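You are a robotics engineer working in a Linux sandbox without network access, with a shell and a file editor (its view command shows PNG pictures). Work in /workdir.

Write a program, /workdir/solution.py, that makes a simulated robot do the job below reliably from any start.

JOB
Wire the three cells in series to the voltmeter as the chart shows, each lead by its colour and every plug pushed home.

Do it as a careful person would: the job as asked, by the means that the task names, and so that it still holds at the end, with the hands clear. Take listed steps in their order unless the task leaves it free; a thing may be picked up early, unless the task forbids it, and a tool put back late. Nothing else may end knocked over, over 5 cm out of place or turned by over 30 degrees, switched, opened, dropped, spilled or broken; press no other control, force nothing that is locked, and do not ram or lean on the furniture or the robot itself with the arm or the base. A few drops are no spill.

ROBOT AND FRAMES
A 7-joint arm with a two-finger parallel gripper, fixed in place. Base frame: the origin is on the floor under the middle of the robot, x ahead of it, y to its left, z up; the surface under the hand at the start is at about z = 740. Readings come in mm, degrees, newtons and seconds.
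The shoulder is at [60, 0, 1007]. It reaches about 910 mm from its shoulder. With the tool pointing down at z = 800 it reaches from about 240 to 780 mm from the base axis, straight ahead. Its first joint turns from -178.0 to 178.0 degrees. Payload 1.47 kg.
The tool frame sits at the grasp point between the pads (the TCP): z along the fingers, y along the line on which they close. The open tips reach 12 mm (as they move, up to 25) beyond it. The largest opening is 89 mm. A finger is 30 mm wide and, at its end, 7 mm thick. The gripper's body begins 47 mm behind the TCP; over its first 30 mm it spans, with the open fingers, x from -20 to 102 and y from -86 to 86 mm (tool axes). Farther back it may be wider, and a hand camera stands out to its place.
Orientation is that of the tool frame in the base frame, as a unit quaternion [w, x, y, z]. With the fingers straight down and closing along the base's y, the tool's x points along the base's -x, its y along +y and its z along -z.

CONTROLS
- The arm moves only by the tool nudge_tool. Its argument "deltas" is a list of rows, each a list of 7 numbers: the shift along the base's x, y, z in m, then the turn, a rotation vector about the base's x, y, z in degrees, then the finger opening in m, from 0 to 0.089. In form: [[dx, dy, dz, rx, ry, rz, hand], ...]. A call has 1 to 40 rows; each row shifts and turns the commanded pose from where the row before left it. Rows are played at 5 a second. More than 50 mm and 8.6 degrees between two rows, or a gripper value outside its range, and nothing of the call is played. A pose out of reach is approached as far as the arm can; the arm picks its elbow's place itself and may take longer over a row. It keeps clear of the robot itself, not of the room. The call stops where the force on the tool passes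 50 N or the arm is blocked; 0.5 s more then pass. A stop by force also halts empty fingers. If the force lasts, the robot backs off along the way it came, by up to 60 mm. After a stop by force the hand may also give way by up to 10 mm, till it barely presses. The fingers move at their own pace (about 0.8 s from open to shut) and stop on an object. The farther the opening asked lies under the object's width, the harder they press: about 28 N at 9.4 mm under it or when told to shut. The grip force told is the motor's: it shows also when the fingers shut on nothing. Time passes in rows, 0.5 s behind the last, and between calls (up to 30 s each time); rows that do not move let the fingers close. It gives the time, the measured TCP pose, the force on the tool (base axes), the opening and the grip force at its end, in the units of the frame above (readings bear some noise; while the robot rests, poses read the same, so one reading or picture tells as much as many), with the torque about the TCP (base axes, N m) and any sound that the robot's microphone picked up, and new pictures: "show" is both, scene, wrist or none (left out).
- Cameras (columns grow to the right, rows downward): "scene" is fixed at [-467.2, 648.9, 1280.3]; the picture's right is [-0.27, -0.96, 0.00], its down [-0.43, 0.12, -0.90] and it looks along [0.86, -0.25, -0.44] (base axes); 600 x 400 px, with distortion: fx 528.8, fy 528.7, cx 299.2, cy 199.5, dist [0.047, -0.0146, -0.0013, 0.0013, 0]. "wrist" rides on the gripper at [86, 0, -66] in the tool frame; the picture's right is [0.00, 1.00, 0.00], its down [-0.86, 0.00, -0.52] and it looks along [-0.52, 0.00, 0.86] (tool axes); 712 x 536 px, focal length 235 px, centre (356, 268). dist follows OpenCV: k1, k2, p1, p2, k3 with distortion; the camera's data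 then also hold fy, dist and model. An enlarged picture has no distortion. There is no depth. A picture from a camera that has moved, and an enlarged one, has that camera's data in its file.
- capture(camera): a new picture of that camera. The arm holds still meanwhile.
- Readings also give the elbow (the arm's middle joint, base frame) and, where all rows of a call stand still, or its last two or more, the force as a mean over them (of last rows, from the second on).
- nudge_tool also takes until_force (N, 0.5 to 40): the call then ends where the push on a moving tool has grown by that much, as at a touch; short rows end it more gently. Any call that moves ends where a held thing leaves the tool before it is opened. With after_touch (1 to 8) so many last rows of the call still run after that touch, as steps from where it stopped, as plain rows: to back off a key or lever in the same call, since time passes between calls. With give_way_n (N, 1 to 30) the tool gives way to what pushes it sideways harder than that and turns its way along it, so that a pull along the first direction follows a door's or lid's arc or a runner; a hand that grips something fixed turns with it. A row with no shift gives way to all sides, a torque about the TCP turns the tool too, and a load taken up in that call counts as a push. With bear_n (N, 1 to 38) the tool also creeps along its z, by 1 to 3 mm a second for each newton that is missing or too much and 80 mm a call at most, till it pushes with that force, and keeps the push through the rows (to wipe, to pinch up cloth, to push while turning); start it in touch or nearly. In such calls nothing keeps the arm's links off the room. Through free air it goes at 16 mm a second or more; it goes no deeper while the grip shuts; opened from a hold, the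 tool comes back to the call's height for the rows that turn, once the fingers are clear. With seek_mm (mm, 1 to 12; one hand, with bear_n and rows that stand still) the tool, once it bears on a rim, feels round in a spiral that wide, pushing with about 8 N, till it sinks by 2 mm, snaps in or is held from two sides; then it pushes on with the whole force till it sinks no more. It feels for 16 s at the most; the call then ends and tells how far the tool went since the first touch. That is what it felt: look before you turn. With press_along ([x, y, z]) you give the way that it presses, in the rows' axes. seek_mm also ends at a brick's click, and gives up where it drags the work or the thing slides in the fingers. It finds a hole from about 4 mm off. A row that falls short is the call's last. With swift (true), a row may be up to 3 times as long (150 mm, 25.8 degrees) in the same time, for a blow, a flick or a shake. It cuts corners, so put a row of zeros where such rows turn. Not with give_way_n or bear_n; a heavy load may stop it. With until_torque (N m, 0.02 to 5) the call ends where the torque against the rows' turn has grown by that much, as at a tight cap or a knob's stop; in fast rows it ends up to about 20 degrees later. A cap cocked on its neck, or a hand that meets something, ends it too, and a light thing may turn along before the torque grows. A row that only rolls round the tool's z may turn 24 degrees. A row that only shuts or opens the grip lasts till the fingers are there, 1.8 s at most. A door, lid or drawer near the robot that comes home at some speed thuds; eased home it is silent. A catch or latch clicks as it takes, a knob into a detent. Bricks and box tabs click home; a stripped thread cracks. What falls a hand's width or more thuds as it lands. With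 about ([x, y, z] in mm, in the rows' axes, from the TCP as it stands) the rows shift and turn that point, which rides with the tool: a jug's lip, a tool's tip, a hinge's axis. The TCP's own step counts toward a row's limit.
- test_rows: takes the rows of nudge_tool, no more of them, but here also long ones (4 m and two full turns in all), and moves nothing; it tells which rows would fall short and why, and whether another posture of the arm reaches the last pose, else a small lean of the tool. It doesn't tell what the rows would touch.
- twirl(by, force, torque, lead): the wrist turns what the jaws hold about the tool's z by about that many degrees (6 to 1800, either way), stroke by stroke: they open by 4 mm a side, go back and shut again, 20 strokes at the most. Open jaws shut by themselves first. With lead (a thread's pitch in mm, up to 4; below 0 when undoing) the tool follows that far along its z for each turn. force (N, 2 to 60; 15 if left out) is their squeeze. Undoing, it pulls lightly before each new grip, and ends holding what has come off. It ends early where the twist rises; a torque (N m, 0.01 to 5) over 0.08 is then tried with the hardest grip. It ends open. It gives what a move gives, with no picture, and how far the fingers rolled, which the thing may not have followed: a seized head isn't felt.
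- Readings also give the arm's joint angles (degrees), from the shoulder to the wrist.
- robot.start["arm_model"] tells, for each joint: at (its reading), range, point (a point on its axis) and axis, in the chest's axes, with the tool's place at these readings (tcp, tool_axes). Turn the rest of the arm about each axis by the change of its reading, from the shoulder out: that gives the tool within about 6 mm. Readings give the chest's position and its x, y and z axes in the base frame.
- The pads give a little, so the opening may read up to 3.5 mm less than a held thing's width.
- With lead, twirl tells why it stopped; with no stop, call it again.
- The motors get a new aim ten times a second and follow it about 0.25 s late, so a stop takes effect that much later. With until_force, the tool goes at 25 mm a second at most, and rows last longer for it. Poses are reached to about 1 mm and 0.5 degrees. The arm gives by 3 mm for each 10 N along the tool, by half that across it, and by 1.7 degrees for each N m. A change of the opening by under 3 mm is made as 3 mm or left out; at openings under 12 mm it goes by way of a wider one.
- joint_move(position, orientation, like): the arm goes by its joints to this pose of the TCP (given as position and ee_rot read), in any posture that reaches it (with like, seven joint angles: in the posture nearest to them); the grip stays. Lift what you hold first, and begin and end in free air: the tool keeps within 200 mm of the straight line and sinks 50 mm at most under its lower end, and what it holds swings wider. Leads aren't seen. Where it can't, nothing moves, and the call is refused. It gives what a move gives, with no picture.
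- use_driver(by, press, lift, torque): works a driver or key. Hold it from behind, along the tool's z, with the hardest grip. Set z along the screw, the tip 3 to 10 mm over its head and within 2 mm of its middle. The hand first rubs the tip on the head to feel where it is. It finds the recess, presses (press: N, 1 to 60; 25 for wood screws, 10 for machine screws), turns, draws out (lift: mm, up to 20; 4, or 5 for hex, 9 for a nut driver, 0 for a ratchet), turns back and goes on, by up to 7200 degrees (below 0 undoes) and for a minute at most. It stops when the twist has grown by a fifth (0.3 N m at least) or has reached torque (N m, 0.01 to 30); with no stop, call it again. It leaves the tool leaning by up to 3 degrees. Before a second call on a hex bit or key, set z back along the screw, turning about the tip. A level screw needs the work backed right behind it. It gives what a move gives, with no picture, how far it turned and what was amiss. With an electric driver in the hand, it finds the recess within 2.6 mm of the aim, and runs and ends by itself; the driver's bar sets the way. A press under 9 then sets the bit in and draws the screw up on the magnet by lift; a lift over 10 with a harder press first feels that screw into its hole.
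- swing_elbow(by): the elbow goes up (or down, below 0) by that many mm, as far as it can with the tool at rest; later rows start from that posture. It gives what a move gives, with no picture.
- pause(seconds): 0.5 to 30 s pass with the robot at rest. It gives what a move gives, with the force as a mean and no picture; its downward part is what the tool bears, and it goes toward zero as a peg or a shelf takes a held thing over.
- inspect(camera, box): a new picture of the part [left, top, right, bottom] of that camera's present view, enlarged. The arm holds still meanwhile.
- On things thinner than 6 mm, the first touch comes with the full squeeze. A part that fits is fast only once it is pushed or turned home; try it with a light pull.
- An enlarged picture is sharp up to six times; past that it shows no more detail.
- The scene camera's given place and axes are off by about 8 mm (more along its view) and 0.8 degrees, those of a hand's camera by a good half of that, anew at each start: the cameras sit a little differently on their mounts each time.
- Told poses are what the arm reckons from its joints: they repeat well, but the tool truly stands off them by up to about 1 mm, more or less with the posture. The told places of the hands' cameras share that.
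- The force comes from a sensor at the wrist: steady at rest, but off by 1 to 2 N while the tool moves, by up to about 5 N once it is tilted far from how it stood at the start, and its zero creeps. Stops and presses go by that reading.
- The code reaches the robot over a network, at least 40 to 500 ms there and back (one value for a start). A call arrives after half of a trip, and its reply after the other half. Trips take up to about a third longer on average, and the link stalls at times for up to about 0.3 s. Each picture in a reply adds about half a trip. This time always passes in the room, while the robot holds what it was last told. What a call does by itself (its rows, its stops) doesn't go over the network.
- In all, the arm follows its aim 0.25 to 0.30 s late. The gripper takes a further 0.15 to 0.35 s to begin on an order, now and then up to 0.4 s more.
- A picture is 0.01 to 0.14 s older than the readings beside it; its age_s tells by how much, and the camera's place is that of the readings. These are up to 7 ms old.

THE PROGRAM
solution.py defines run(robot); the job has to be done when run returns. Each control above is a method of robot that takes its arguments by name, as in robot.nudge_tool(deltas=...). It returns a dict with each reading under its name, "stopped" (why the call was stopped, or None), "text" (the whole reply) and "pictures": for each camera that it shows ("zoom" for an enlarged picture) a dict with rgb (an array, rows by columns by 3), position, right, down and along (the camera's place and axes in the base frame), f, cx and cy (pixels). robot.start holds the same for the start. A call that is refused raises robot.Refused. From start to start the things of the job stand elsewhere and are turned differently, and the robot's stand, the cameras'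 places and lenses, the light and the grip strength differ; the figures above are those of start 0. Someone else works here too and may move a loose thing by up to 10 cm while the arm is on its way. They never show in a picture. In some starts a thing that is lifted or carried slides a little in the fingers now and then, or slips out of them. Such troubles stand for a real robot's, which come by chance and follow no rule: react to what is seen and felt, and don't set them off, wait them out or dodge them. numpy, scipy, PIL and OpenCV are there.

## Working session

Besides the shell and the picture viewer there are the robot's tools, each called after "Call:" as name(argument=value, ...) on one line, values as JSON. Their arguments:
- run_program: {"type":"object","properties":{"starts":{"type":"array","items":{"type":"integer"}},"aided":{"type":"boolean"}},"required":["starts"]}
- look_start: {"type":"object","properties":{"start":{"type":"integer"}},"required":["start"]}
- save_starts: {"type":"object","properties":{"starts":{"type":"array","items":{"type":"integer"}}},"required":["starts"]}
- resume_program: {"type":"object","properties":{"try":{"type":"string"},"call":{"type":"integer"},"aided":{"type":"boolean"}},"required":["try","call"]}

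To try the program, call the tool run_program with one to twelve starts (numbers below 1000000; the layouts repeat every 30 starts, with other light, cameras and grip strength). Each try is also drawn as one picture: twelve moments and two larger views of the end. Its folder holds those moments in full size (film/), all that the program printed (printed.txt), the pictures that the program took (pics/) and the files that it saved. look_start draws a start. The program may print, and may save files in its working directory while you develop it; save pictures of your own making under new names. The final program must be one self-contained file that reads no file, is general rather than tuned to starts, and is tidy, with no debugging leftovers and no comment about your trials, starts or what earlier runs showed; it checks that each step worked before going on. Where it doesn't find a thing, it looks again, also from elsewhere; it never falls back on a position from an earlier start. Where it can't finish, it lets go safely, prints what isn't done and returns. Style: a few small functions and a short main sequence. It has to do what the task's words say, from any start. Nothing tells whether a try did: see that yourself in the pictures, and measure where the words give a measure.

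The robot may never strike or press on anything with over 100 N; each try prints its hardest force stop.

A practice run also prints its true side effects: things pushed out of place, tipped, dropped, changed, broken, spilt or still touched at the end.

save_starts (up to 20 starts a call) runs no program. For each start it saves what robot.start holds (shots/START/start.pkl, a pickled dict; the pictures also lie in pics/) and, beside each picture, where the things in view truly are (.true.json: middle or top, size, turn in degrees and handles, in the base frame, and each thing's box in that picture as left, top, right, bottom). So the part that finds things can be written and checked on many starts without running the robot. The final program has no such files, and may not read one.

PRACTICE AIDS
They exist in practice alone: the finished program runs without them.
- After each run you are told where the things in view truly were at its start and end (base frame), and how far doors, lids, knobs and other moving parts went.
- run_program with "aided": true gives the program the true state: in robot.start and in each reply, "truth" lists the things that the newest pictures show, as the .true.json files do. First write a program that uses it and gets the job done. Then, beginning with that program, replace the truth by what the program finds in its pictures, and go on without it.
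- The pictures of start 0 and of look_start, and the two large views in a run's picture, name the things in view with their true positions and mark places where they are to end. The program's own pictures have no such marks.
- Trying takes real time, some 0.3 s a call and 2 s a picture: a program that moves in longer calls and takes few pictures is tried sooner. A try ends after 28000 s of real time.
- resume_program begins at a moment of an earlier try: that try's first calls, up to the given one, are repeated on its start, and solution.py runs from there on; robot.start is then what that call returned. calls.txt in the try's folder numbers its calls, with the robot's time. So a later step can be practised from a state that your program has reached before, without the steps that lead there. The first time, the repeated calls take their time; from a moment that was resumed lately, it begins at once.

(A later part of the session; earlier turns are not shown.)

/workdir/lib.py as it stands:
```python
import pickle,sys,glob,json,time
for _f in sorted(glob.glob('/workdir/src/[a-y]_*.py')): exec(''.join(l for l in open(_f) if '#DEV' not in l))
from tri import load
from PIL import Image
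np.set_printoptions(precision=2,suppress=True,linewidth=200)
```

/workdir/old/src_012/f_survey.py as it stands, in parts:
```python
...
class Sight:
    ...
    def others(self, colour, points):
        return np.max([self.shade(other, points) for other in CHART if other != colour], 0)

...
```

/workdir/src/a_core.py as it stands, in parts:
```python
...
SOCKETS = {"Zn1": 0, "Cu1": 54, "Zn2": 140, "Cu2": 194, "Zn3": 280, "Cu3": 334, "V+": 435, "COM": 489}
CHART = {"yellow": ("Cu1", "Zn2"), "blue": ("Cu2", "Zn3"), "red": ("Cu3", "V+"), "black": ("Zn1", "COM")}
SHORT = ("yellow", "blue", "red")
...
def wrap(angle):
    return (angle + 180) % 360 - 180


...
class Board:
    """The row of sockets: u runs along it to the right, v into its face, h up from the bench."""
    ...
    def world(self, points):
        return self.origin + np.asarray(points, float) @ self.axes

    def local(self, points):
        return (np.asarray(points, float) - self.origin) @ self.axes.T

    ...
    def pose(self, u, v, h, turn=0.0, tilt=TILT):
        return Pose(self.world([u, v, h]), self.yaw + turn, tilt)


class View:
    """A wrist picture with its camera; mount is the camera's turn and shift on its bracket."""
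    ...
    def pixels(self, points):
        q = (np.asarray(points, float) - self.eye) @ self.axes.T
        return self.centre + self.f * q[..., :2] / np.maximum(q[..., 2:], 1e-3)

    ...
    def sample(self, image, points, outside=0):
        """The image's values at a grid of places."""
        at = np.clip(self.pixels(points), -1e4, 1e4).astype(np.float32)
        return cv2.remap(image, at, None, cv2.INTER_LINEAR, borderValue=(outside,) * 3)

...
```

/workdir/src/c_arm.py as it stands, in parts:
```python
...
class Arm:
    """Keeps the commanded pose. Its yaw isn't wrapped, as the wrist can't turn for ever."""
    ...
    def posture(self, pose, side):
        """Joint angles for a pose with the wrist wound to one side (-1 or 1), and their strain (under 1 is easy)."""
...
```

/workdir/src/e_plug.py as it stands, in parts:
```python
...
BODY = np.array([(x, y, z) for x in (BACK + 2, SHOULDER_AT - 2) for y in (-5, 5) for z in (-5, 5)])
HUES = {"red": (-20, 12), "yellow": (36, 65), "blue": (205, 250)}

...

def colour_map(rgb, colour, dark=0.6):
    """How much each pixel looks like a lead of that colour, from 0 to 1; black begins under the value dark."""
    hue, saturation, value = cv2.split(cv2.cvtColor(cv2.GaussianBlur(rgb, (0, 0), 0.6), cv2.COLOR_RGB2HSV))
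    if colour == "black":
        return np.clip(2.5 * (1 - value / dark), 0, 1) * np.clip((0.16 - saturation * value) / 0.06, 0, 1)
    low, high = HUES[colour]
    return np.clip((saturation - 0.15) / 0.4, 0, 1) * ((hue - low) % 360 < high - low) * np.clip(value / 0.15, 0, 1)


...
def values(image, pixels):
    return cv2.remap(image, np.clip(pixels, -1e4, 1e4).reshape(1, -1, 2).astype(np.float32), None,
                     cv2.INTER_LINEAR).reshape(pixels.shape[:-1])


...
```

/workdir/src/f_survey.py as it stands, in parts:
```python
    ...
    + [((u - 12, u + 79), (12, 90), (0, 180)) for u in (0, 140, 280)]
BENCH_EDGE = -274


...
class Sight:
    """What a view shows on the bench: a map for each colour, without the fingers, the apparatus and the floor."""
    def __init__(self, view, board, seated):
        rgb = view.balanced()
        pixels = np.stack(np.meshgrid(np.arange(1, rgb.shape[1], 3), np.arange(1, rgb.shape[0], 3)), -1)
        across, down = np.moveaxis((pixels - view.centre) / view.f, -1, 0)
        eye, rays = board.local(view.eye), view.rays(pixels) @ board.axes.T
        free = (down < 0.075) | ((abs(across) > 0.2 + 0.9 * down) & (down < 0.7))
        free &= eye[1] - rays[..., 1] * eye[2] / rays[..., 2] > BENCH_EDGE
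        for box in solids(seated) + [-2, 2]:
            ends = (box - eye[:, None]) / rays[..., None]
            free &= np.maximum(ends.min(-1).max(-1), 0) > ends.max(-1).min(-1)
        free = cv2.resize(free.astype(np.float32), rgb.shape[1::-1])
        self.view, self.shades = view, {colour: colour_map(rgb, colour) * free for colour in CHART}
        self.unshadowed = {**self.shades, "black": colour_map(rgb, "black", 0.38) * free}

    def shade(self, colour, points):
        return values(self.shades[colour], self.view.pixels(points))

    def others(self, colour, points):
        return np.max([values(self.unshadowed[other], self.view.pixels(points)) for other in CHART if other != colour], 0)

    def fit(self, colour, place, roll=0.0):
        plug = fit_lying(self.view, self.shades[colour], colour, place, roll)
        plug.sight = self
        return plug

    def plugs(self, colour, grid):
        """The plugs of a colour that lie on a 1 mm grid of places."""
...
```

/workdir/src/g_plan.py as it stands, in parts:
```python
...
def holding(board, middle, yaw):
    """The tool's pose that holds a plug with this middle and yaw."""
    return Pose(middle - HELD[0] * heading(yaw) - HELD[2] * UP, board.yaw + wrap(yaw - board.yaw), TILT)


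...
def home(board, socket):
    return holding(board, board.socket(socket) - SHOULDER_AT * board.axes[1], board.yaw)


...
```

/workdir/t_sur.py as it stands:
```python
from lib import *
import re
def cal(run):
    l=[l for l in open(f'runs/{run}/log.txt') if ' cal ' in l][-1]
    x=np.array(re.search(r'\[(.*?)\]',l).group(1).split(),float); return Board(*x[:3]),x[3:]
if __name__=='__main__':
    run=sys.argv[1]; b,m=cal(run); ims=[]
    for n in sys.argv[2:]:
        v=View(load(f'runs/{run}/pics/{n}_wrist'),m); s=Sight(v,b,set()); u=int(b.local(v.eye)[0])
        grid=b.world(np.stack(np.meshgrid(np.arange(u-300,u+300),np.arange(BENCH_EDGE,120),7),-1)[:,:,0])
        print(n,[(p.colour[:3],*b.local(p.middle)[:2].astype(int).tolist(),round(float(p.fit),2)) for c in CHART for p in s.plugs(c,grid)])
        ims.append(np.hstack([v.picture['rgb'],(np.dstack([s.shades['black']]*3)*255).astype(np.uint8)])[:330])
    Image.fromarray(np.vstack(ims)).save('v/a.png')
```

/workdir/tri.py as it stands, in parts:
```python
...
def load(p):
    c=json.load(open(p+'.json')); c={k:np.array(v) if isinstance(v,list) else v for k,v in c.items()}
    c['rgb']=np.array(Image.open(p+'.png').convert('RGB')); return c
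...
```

View /workdir/v/all0.png

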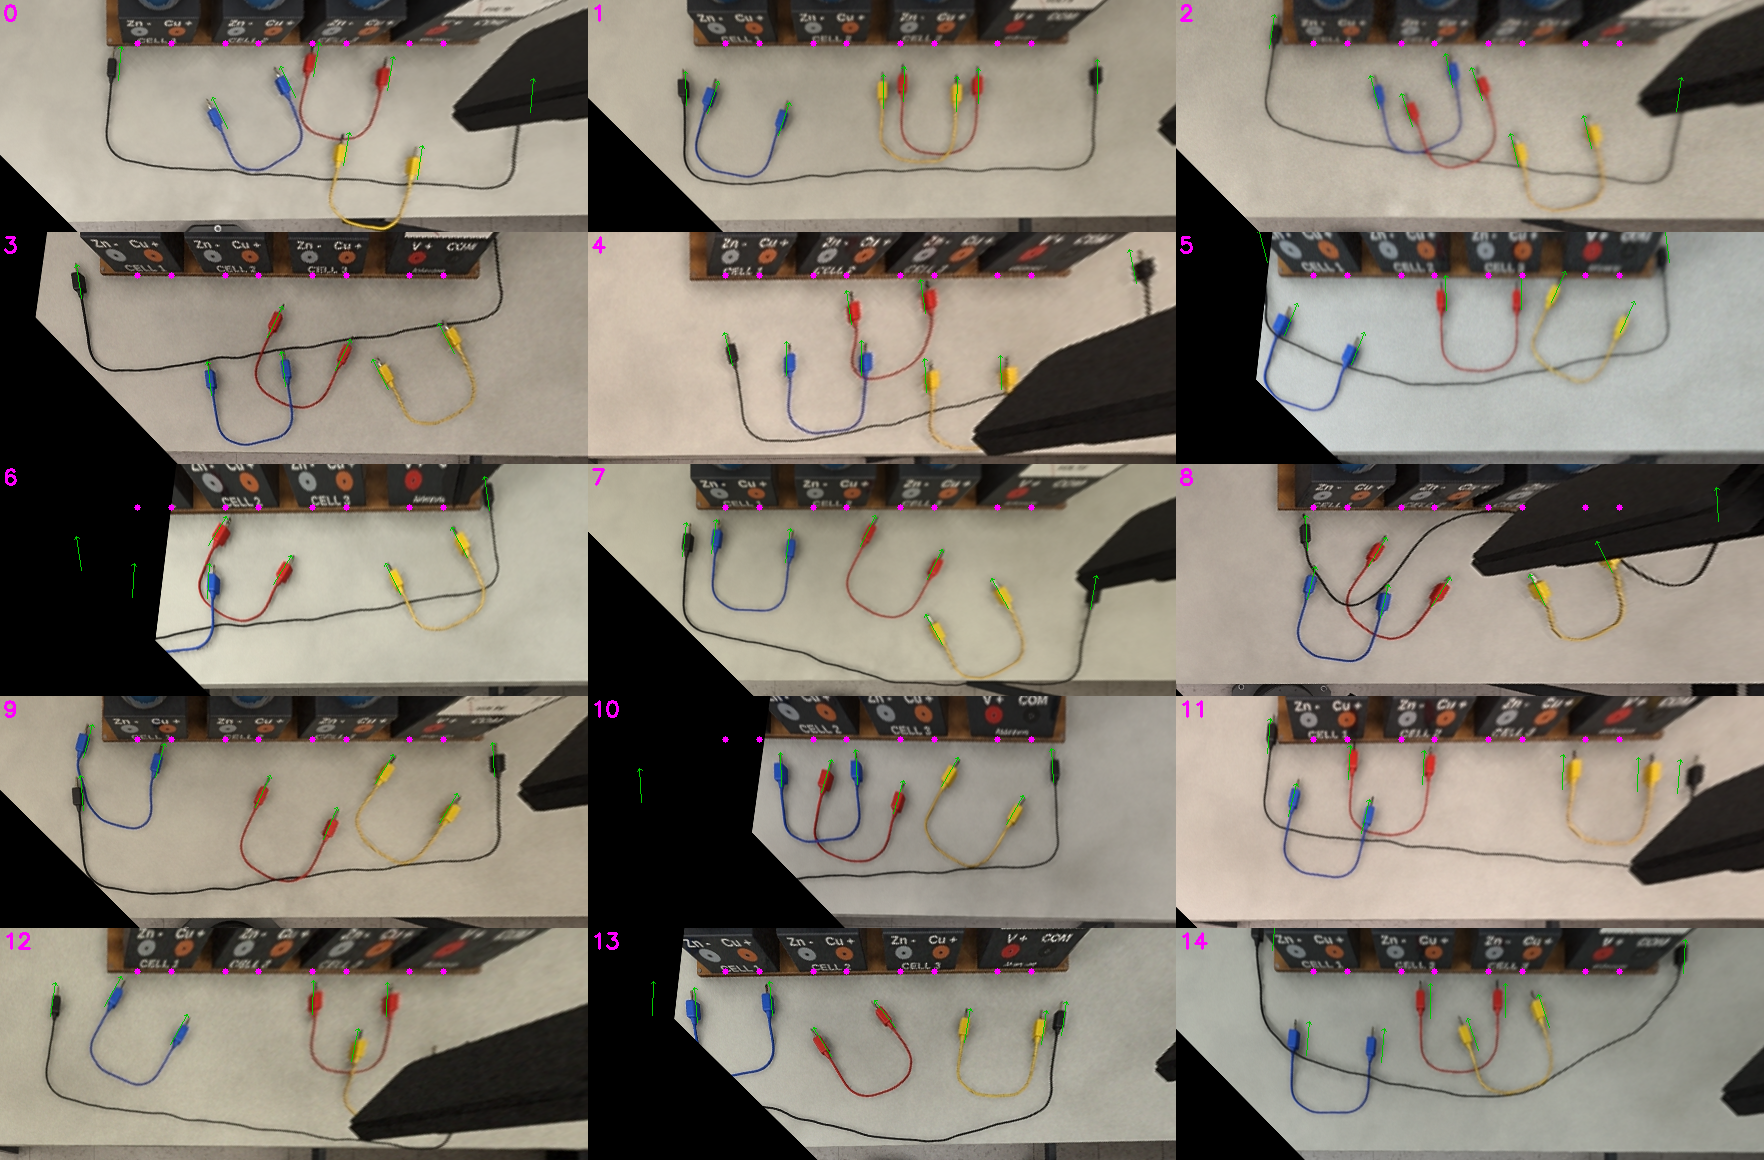

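View /workdir/v/all1.png

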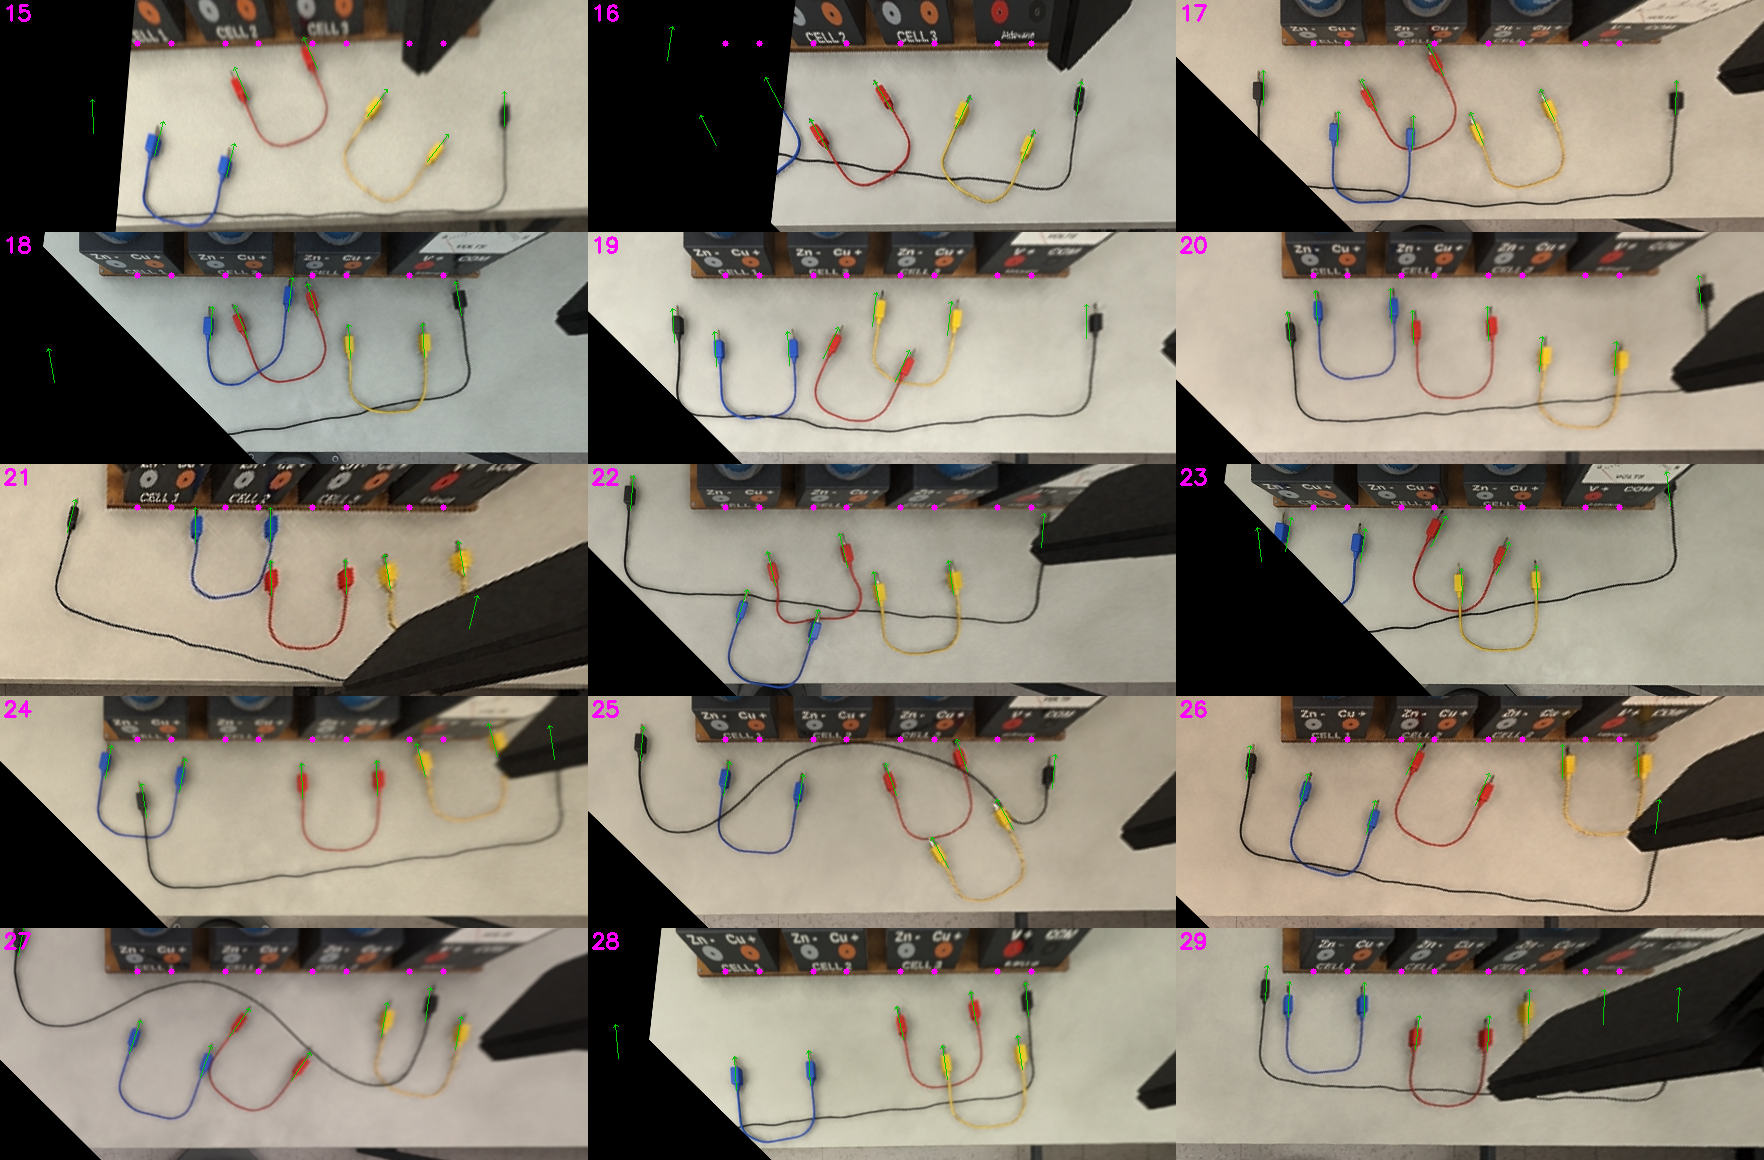

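```bash
cd /workdir && cat > t_lay.py <<'E'
from lib import *
B=pickle.load(open('boards.pkl','rb'))
for s in range(30):
    b=B[s]; b=Board(*b) if not isinstance(b,Board) else b
    T={}
    for cam in ('scene','wrist'):
        for t in json.load(open(f'shots/{s}/pics/000_{cam}.true.json'))['things']:
            T[(t['name'],tuple(t['centre']))]=t
    P=sorted((t['name'][:3],*b.local(t['centre'])[:2].round().astype(int).tolist(),int(wrap(t['yaw']+90-b.yaw))) for t in T.values() if 'plug' in t['name'])
    print(s,b.origin[:2].round(), ' '.join(f"{n}({u},{v},{y})" for n,u,v,y in P))
E
python3 t_lay.py
```

```text
0 [230. 660.] bla(-28,-32,-4) bla(631,-83,-4) blu(132,-110,25) blu(241,-61,25) red(287,-26,-10) red(405,-47,-10) yel(334,-168,-9) yel(452,-190,-9)
1 [348. 621.] bla(-63,-72,1) bla(595,-52,0) blu(-20,-86,-19) blu(93,-121,-18) red(285,-64,-1) red(405,-67,0) yel(253,-76,0) yel(371,-80,-1)
2 [387. 575.] bla(-67,19,-9) bla(585,-81,-8) blu(97,-78,12) blu(216,-43,11) red(149,-106,19) red(262,-65,18) yel(322,-170,13) yel(438,-141,13)
3 [317. 573.] bla(-93,-9,7) blu(115,-164,6) blu(234,-149,6) red(220,-74,-25) red(328,-126,-26) yel(389,-158,27) yel(495,-100,27)
4 [354. 608.] bla(5,-117,14) bla(652,15,11) blu(97,-133,0) blu(218,-132,0) red(197,-51,8) red(316,-33,8) yel(320,-160,2) yel(441,-154,2)
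5 [303. 648.] bla(-80,48,13) bla(566,49,6) blu(-35,-69,-22) blu(71,-116,-23) red(212,-28,0) red(332,-26,0) yel(392,-19,-25) yel(502,-66,-23)
6 [349. 544.] bla(-93,-73,9) bla(560,23,8) blu(-6,-116,-2) blu(114,-117,-2) red(129,-37,-30) red(232,-99,-30) yel(409,-114,26) yel(515,-56,28)
7 [314. 648.] bla(-66,-51,-6) bla(589,-135,-10) blu(-19,-46,-7) blu(100,-61,-7) red(228,-37,-26) red(335,-91,-26) yel(334,-195,28) yel(439,-137,30)
8 [317. 511.] bla(-11,-40,3) bla(647,5,3) blu(-3,-121,-13) blu(113,-149,-13) red(102,-71,-32) red(204,-135,-32) yel(358,-132,26) yel(466,-79,26)
9 [242. 580.] bla(-89,-85,4) bla(569,-31,4) blu(-79,-2,-14) blu(36,-33,-14) red(201,-83,-24) red(309,-134,-24) yel(395,-47,-31) yel(497,-110,-31)
10 [240. 566.] bla(-136,-73,3) bla(524,-41,3) blu(89,-48,2) blu(210,-44,2) red(162,-58,-16) red(277,-92,-16) yel(359,-51,-30) yel(463,-112,-30)
11 [397. 578.] bla(-71,6,-5) bla(585,-59,-5) blu(-34,-96,-13) blu(83,-122,-13) red(57,-36,-3) red(177,-45,-3) yel(399,-52,-2) yel(520,-56,-2)
12 [343. 537.] bla(-135,-44,-7) blu(-38,-32,-29) blu(66,-92,-29) red(280,-41,-1) red(400,-44,-1) yel(348,-117,-11)
13 [270. 551.] bla(-116,-42,-1) bla(541,-75,-8) blu(-47,-53,4) blu(72,-43,4) red(156,-113,31) red(255,-67,37) yel(387,-86,-8) yel(509,-89,-8)
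14 [342. 625.] bla(-65,62,-3) bla(594,24,-3) blu(-9,-106,-5) blu(111,-118,-5) red(187,-47,0) red(307,-46,0) yel(255,-101,18) yel(369,-62,18)
15 [415. 545.] bla(-72,-116,1) bla(587,-105,1) blu(34,-152,-13) blu(148,-186,-13) red(166,-64,24) red(277,-15,24) yel(384,-95,-36) yel(481,-167,-36)
16 [352. 623.] bla(-89,0,-7) bla(565,-87,-7) blu(-27,-139,28) blu(77,-78,28) red(149,-145,30) red(253,-84,31) yel(380,-110,-24) yel(484,-164,-22)
17 [273. 621.] bla(-80,-71,0) bla(580,-86,-1) blu(39,-135,-2) blu(159,-142,-1) red(89,-82,27) red(196,-26,27) yel(261,-135,22) yel(375,-98,24)
18 [243. 649.] bla(-138,-144,9) bla(514,-37,9) blu(119,-76,-3) blu(244,-30,-7) red(166,-73,21) red(280,-38,17) yel(339,-106,3) yel(457,-104,3)
19 [360. 540.] bla(-83,-79,2) bla(577,-73,0) blu(-17,-117,3) blu(102,-116,3) red(169,-108,-25) red(283,-144,-24) yel(238,-55,-6) yel(358,-69,-6)
20 [314. 648.] bla(-40,-85,5) bla(618,-27,5) blu(5,-51,2) blu(124,-47,2) red(160,-83,2) red(280,-77,2) yel(364,-125,-3) yel(483,-133,-3)
21 [274. 683.] bla(-105,-14,-13) bla(537,-167,-13) blu(93,-27,0) blu(213,-27,0) red(213,-112,1) red(333,-110,1) yel(400,-102,10) yel(518,-81,10)
22 [316. 506.] bla(-149,24,-5) bla(508,-36,-5) blu(26,-157,-17) blu(141,-190,-16) red(74,-97,13) red(189,-68,13) yel(241,-129,8) yel(360,-111,7)
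23 [282. 546.] bla(-86,-58,7) bla(568,31,7) blu(-40,-42,-8) blu(79,-60,-8) red(201,-38,-26) red(303,-82,-22) yel(237,-124,1) yel(357,-120,1)
24 [315. 582.] bla(10,-97,8) bla(663,-5,8) blu(-46,-36,-10) blu(72,-57,-10) red(263,-66,2) red(383,-61,2) yel(454,-32,15) yel(569,0,15)
25 [348. 621.] bla(-134,-6,-4) bla(526,-50,-4) blu(2,-62,-10) blu(120,-82,-10) red(265,-64,18) red(379,-25,18) yel(344,-181,29) yel(447,-119,29)
26 [249. 577.] bla(-104,-37,-6) bla(550,-123,-7) blu(-16,-80,-16) blu(92,-123,-15) red(160,-31,-24) red(271,-79,-24) yel(398,-34,0) yel(519,-32,0)
27 [246. 582.] bla(-186,53,-8) bla(465,-53,-8) blu(-4,-105,-18) blu(110,-144,-18) red(163,-82,-34) red(262,-151,-34) yel(395,-77,-10) yel(513,-98,-10)
28 [347. 548.] bla(-174,-112,5) bla(482,-44,5) blu(16,-162,3) blu(135,-154,3) red(280,-82,11) red(397,-58,11) yel(351,-145,7) yel(471,-130,7)
29 [234. 578.] bla(-76,-18,-3) bla(584,-53,-3) blu(-39,-44,0) blu(81,-45,0) red(166,-97,-5) red(280,-98,-2) yel(345,-56,0) yel(465,-56,0)
```

```bash
cd /workdir && ls runs/014_start6/pics | grep wrist.png | head -14 | tr '\n' ' '; cat > t_b3.py <<'E'
from t_sur import *
ims=[]
for run,n,u,v in [('014_start6',sys.argv[1],560,23),('014_start6',sys.argv[2],560,23),('014_start3','019',566,94),('014_start14','019',582,32),('014_start14','022',-77,65)]:
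    b,m=cal(run)
    try: vw=View(load(f'runs/{run}/pics/{n}_wrist'),m)
    except Exception as e: print(e); continue
    s=Sight(vw,b,set()); c=vw.pixels(b.world([u,v,7])).astype(int)
    p=s.fit('black',b.world([u,v,7])); print(run,n,b.local(vw.eye),b.local(p.middle),wrap(p.yaw-b.yaw),p.fit)
    A=[np.pad(x,((60,60),(60,60),(0,0)))[c[1]:c[1]+120,c[0]:c[0]+120] for x in (vw.picture['rgb'],(np.dstack([s.shades['black']]*3)*255).astype(np.uint8))]
    ims.append(cv2.resize(np.vstack(A),None,fx=3,fy=3,interpolation=cv2.INTER_NEAREST))
Image.fromarray(np.hstack(ims)).save('v/a.png')
E
python3 t_b3.py 019 029
```

```text
000_wrist.png 004_wrist.png 008_wrist.png 011_wrist.png 013_wrist.png 015_wrist.png 019_wrist.png 022_wrist.png 024_wrist.png 026_wrist.png 029_wrist.png 055_wrist.png 057_wrist.png 059_wrist.png 014_start6 019 [507.26  -2.62 358.89] [562.05  16.07   7.  ] -164.7344157154551 0.39486637711524963
014_start6 029 [ 401.96 -188.67  359.63] [557.99  22.74   7.  ] 8.754349047928116 0.5600079298019409
014_start3 019 [513.95  -5.28 346.98] [565.55  95.64   7.  ] 10.37990460658412 0.3709498643875122
014_start14 019 [503.2  -18.47 341.91] [581.54  14.08   7.  ] -177.2801689133774 0.38456040620803833
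[Errno 2] No such file or directory: 'runs/014_start14/pics/022_wrist.json'
```

View /workdir/v/a.png

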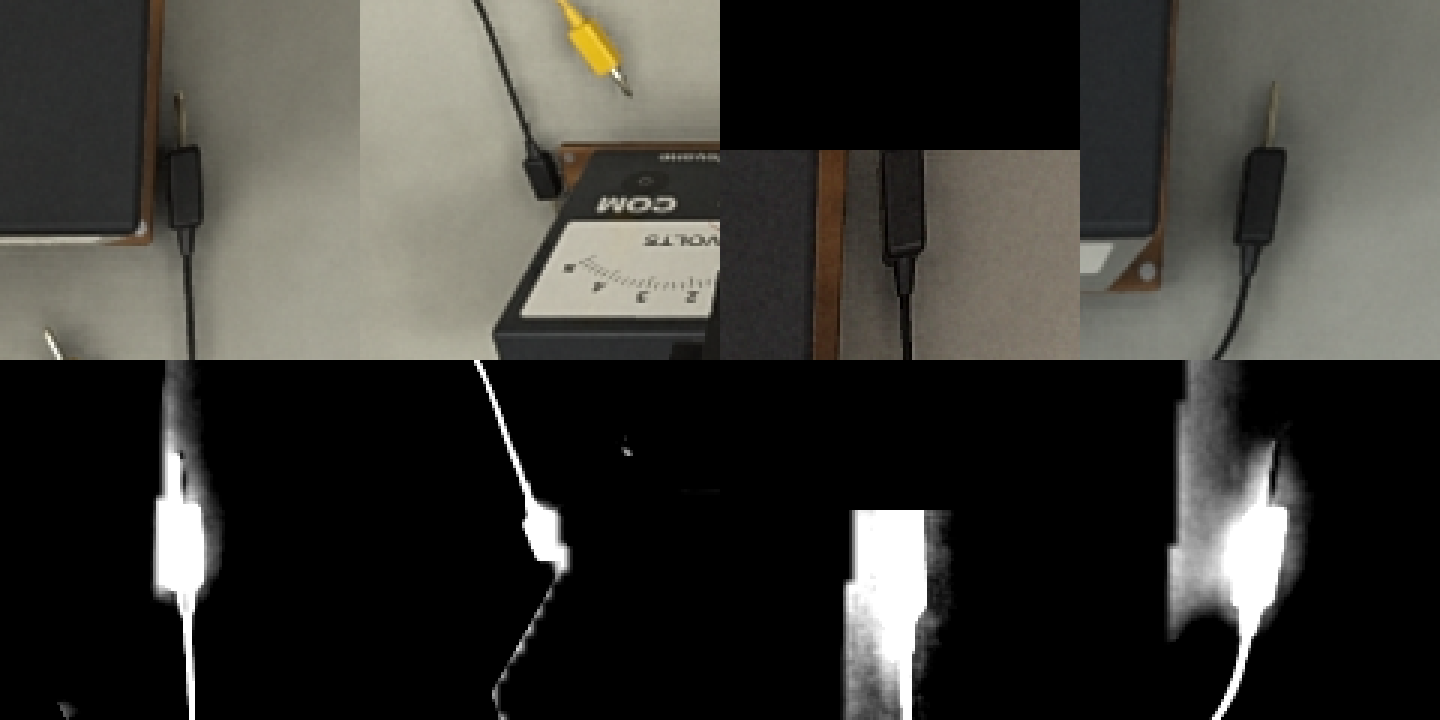

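```bash
cd /workdir && python3 - <<'E'
p='src/f_survey.py'
s=open(p).read()
s=s.replace('''        self.view, self.shades = view, {colour: colour_map(rgb, colour) * free for colour in CHART}
        self.unshadowed = {**self.shades, "black": colour_map(rgb, "black", 0.38) * free}
''','''        around = np.ones((int(15 * view.f / eye[2]) * 2 + 1,) * 2)
        light = np.maximum(cv2.morphologyEx(cv2.blur(rgb.max(2), (3, 3)), cv2.MORPH_CLOSE, around), 0.2)
        self.view, self.shades = view, {colour: colour_map(rgb, colour) * free for colour in SHORT}
        self.shades["black"] = colour_map(rgb / light[..., None], "black", DARK) * free
''')
s=s.replace("values(self.unshadowed[other], self.view.pixels(points))","self.shade(other, points)")
s=s.replace("BENCH_EDGE = -274","BENCH_EDGE = -274\nDARK = 0.7")
open(p,'w').write(s)
E
sed -i "s/'022',-77/'021',-77/" t_b3.py; ls runs/014_start14/pics | grep wrist.png | head -12 | tr '\n' ' '; python3 t_b3.py 019 029
```

```text
000_wrist.png 003_wrist.png 008_wrist.png 010_wrist.png 013_wrist.png 015_wrist.png 019_wrist.png 021_wrist.png 024_wrist.png 026_wrist.png 029_wrist.png 055_wrist.png 014_start6 019 [507.26  -2.62 358.89] [557.87  27.47   7.  ] 13.520426801314926 0.48311662673950195
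014_start6 029 [ 401.96 -188.67  359.63] [557.74  22.25   7.  ] 8.780981275359892 0.6560457348823547
014_start3 019 [513.95  -5.28 346.98] [564.65  99.52   7.  ] 11.840331975869702 0.45063185691833496
014_start14 019 [503.2  -18.47 341.91] [581.    34.87   7.  ] 0.42984537105928666 0.5364731550216675
014_start14 021 [ -5.55 -17.32 340.51] [-76.93  68.08   7.  ] -2.016373867056245 0.5391446352005005
```

View /workdir/v/a.png

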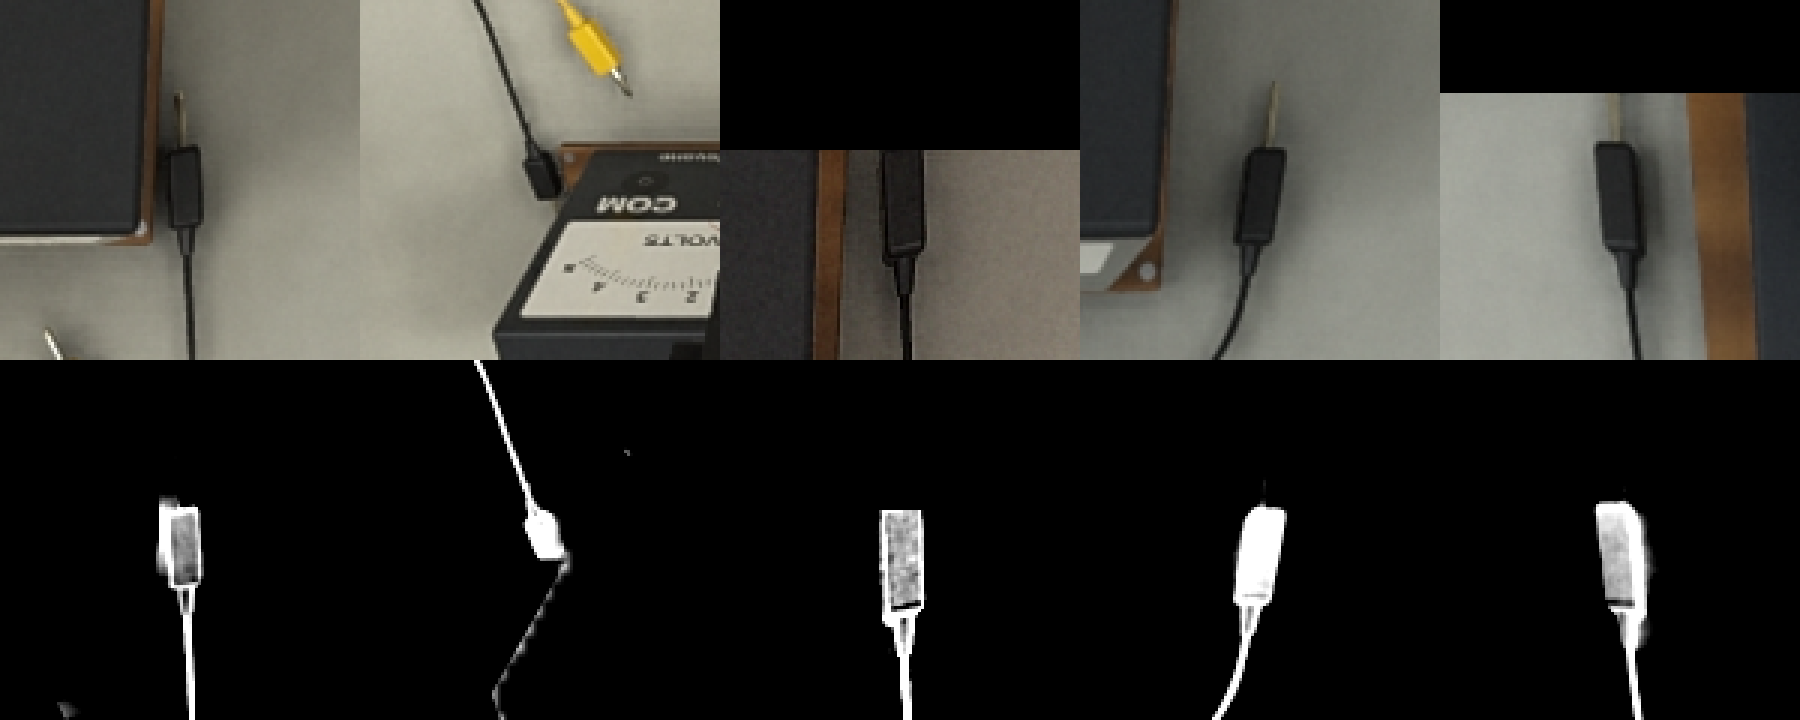

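```bash
cd /workdir && python3 - <<'E'
p='src/e_plug.py'
s=open(p).read()
s=s.replace('''def colour_map(rgb, colour, dark=0.6):
    """How much each pixel looks like a lead of that colour, from 0 to 1; black begins under the value dark."""''','''def colour_map(rgb, colour, dark=0.6):
    """How much each pixel looks like a lead of that colour, from 0 to 1; black begins under the value dark."""''')
s=s.replace("np.clip(2.5 * (1 - value / dark), 0, 1)","np.clip((dark - value) / RAMP, 0, 1)")
s=s.replace("HUES = {","RAMP = 0.24\nHUES = {")
open(p,'w').write(s)
E
cat > t_b4.py <<'E'
from t_sur import *
import lib,os
from multiprocessing import Pool
def truth(s):
    T={}
    for cam in ('scene','wrist'):
        for t in json.load(open(f'shots/{s}/pics/000_{cam}.true.json'))['things']:
            if t['name']=='black banana plug': T[tuple(t['centre'])]=t
    return list(T.values())
def job(a):
    run,dark,ramp=a
    lib.DARK,lib.RAMP=dark,ramp
    b,m=cal(run); out=[]
    fs=sorted(glob.glob(f'runs/{run}/pics/*_wrist.png'))[6:8]
    for f in fs:
        v=View(load(f[:-4]),m); s=Sight(v,b,set()); u=int(b.local(v.eye)[0])
        grid=b.world(np.stack(np.meshgrid(np.arange(u-300,u+300),np.arange(BENCH_EDGE,200),7),-1)[:,:,0])
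        for p in s.plugs('black',grid):
            t=min(truth(int(run.split('start')[1])),key=lambda t:np.linalg.norm(t['centre']-p.middle))
            d=np.linalg.norm(t['centre']-p.middle)
            out.append(f"{p.fit:.2f}/{d:.0f}/{wrap(p.yaw-t['yaw']-90):.0f}" if d<15 else f"[{p.fit:.2f}@{b.local(p.middle)[:2].round()}]")
    return run[4:]+' '+' '.join(out)
runs=sorted(os.path.basename(r) for r in glob.glob('runs/014*'))
for dark,ramp in eval(sys.argv[1]):
    print(dark,ramp); print('\n'.join(Pool(2).map(job,[(r,dark,ramp) for r in runs])))
E
python3 t_b4.py "[(0.7,0.24),(0.75,0.2),(0.8,0.25),(0.7,0.12)]"
```

```text
0.7 0.24
start1 0.75/0/-1 0.68/1/1
start14 0.77/1/0 0.71/2/0
start2 0.62/1/-0 0.69/2/-3
start23 0.78/2/1 0.77/2/2
start25 0.78/2/1 0.68/1/1 0.68/1/1
start27 0.70/4/-0 0.73/4/0 0.73/4/0
start3 [0.73@[566.  92.]] 0.78/1/1
start4 0.79/2/-1 0.77/2/0 0.77/2/1
start5 0.65/3/2 0.65/2/2 0.72/0/-1
start6 0.50/5/6 0.65/2/-0
0.75 0.2
start1 0.73/1/-2 0.62/1/1
start14 0.79/1/-0 0.74/2/-0 [0.47@[-74.  41.]]
start2 0.74/1/-2 0.71/2/-1
start23 0.81/2/-1 0.70/2/3
start25 0.79/2/0 0.70/1/2 0.70/1/2
start27 0.77/4/-1 0.77/5/1 0.77/4/1
start3 [0.61@[566.  97.]] 0.72/1/1
start4 0.78/2/-1 0.74/2/1
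start5 0.74/3/2 0.69/0/-1
start6 0.64/1/3 0.58/2/-3 0.58/2/-3
0.8 0.25
start1 0.70/1/-2 0.58/0/2 0.58/0/2
start14 0.77/1/-0 0.71/2/-1 [0.47@[-75.  41.]]
start2 0.72/1/-2 0.70/2/-0
start23 0.81/2/0 0.66/2/4
start25 0.78/2/1 0.57/4/2 0.66/1/2
start27 0.74/4/-1 0.75/5/1 0.75/5/1
start3 [0.62@[566.  97.]] 0.67/1/2 0.48/9/2
start4 0.76/2/-1 0.70/3/1 [0.51@[  15. -139.]]
start5 0.74/3/2 0.65/1/-0
start6 0.64/1/3 0.55/1/3 0.55/1/2
0.7 0.12
start1 0.75/0/-1 0.66/1/-1
start14 0.81/1/-0 0.63/5/0 0.76/2/1
start2 0.75/1/-1 0.73/2/-1
start23 0.81/2/-1 0.76/2/3
start25 0.80/2/-0 0.63/4/2 0.73/1/2
start27 0.78/4/-1 0.79/4/0 0.78/5/0
start3 [0.62@[566.  97.]] 0.75/1/1
start4 0.79/2/-1 0.77/2/1 [0.52@[  15. -139.]]
start5 0.77/3/3 0.73/0/-0
start6 0.65/1/3 0.61/2/-3
```

```bash
cd /workdir && cat > t_str.py <<'E'
from lib import *
B=pickle.load(open('boards.pkl','rb'))
class R: pass
for s in (0,2,8,10,15,18,21,22,27,29):
    b=B[s]; b=Board(*b) if not isinstance(b,Board) else b
    r=R(); r.start=pickle.load(open(f'shots/{s}/start.pkl','rb')); a=Arm(r)
    t=time.time()
    f=lambda p:'/'.join(f"{min(a.posture(p,sd)[1],9):.1f}" for sd in (-1,1))
    print(s,b.origin[:2].round(),' '.join(f"{n}:{f(home(b,n))}" for n in SOCKETS), '| park',' '.join(f"{u}:{min(a.posture(holding(b,b.world([u,-190,7]),b.yaw+y),1)[1],9):.1f}" for u,y in ((640,0),(700,0),(760,0),(700,-30),(760,-30))),'| look',[round(float(a.posture(b.pose(u,-60,275,180,-20),1)[1]),1) for u in (-100,600)],round(time.time()-t,2))
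print(r.start['arm_model']['range'])
E
python3 t_str.py
```

```text
0 [230. 660.] Zn1:0.2/3.0 Cu1:0.2/2.3 Zn2:0.1/1.6 Cu2:0.1/1.3 Zn3:0.3/1.0 Cu3:0.6/0.7 V+:1.0/0.3 COM:1.3/0.1 | park 640:0.4 700:0.3 760:0.3 700:0.1 760:0.1 | look [0.2, 0.2] 0.09
2 [387. 575.] Zn1:0.1/1.5 Cu1:0.2/1.2 Zn2:0.5/0.8 Cu2:0.7/0.6 Zn3:1.1/0.2 Cu3:1.4/0.1 V+:2.1/0.1 COM:2.8/0.1 | park 640:0.2 700:0.2 760:0.2 700:0.1 760:0.1 | look [0.2, 0.2] 0.08
8 [317. 511.] Zn1:0.2/1.5 Cu1:0.1/1.2 Zn2:0.5/0.9 Cu2:0.8/0.6 Zn3:1.2/0.2 Cu3:1.4/0.2 V+:2.0/0.2 COM:2.5/0.2 | park 640:0.3 700:0.3 760:0.2 700:0.2 760:0.2 | look [0.2, 0.3] 0.09
10 [240. 566.] Zn1:0.2/2.0 Cu1:0.2/1.7 Zn2:0.1/1.3 Cu2:0.3/1.1 Zn3:0.8/0.6 Cu3:1.0/0.3 V+:1.5/0.2 COM:1.7/0.2 | park 640:0.4 700:0.3 760:0.3 700:0.2 760:0.2 | look [0.3, 0.3] 0.09
15 [415. 545.] Zn1:0.1/1.4 Cu1:0.2/1.1 Zn2:0.6/0.7 Cu2:0.8/0.5 Zn3:1.2/0.2 Cu3:1.5/0.1 V+:2.3/0.1 COM:2.9/0.1 | park 640:0.2 700:0.2 760:0.2 700:0.1 760:0.1 | look [0.2, 0.2] 0.09
18 [243. 649.] Zn1:0.2/2.7 Cu1:0.2/2.1 Zn2:0.1/1.5 Cu2:0.1/1.2 Zn3:0.4/0.9 Cu3:0.7/0.6 V+:1.1/0.2 COM:1.4/0.1 | park 640:0.4 700:0.3 760:0.3 700:0.1 760:0.1 | look [0.2, 0.2] 0.08
21 [274. 683.] Zn1:0.1/2.9 Cu1:0.1/2.3 Zn2:0.1/1.5 Cu2:0.1/1.2 Zn3:0.5/0.9 Cu3:0.7/0.6 V+:1.1/0.2 COM:1.4/0.1 | park 640:0.3 700:0.3 760:0.2 700:0.2 760:0.1 | look [0.2, 0.2] 0.08
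22 [316. 506.] Zn1:0.2/1.5 Cu1:0.1/1.2 Zn2:0.5/0.9 Cu2:0.8/0.6 Zn3:1.2/0.2 Cu3:1.4/0.2 V+:2.0/0.2 COM:2.5/0.2 | park 640:0.3 700:0.3 760:0.2 700:0.2 760:0.2 | look [0.2, 0.3] 0.08
27 [246. 582.] Zn1:0.2/2.1 Cu1:0.2/1.7 Zn2:0.1/1.3 Cu2:0.2/1.1 Zn3:0.7/0.7 Cu3:0.9/0.4 V+:1.4/0.2 COM:1.6/0.2 | park 640:0.4 700:0.3 760:0.3 700:0.2 760:0.2 | look [0.3, 0.3] 0.07
29 [234. 578.] Zn1:0.2/2.1 Cu1:0.2/1.7 Zn2:0.2/1.3 Cu2:0.2/1.1 Zn3:0.7/0.7 Cu3:1.0/0.4 V+:1.4/0.2 COM:1.6/0.2 | park 640:0.4 700:0.3 760:0.3 700:0.2 760:0.2 | look [0.3, 0.3] 0.08
[[-175.0, 175.0], [-116.0, 118.0], [-175.0, 175.0], [-3.0, 181.0], [-175.0, 175.0], [-95.0, 178.0], [-175.0, 175.0]]
```

```bash
cd /workdir && cat > t_top.py <<'E'
from t_sur import *
ims=[]
for run in sys.argv[1:]:
    b,m=cal(run); fs=sorted(glob.glob(f'runs/{run}/pics/*_wrist.png'))[6:8]
    U,V=np.meshgrid(np.arange(-500,1100,2.),np.arange(200,-400,-2.)); G=b.world(np.stack([U,V,0*U],-1))
    out=np.zeros(U.shape+(3,),np.uint8)
    for f in fs:
        v=View(load(f[:-4]),m); u=b.local(v.eye)[0]; im=v.sample(v.picture['rgb'],G); k=(U>250)==(u>250); out[k]=im[k]
    for u in range(-400,1100,100): cv2.putText(out,str(u),((u+500)//2,295),0,0.3,(255,0,255)); cv2.line(out,((u+500)//2,230),((u+500)//2,245),(255,0,255))
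    ims.append(out)
Image.fromarray(np.vstack([np.hstack(ims[i:i+2]) for i in range(0,len(ims),2)])).save('v/a.png')
E
python3 t_top.py 014_start{1,2,3,4,5,6,23,27}
```

```text
(no output)
```

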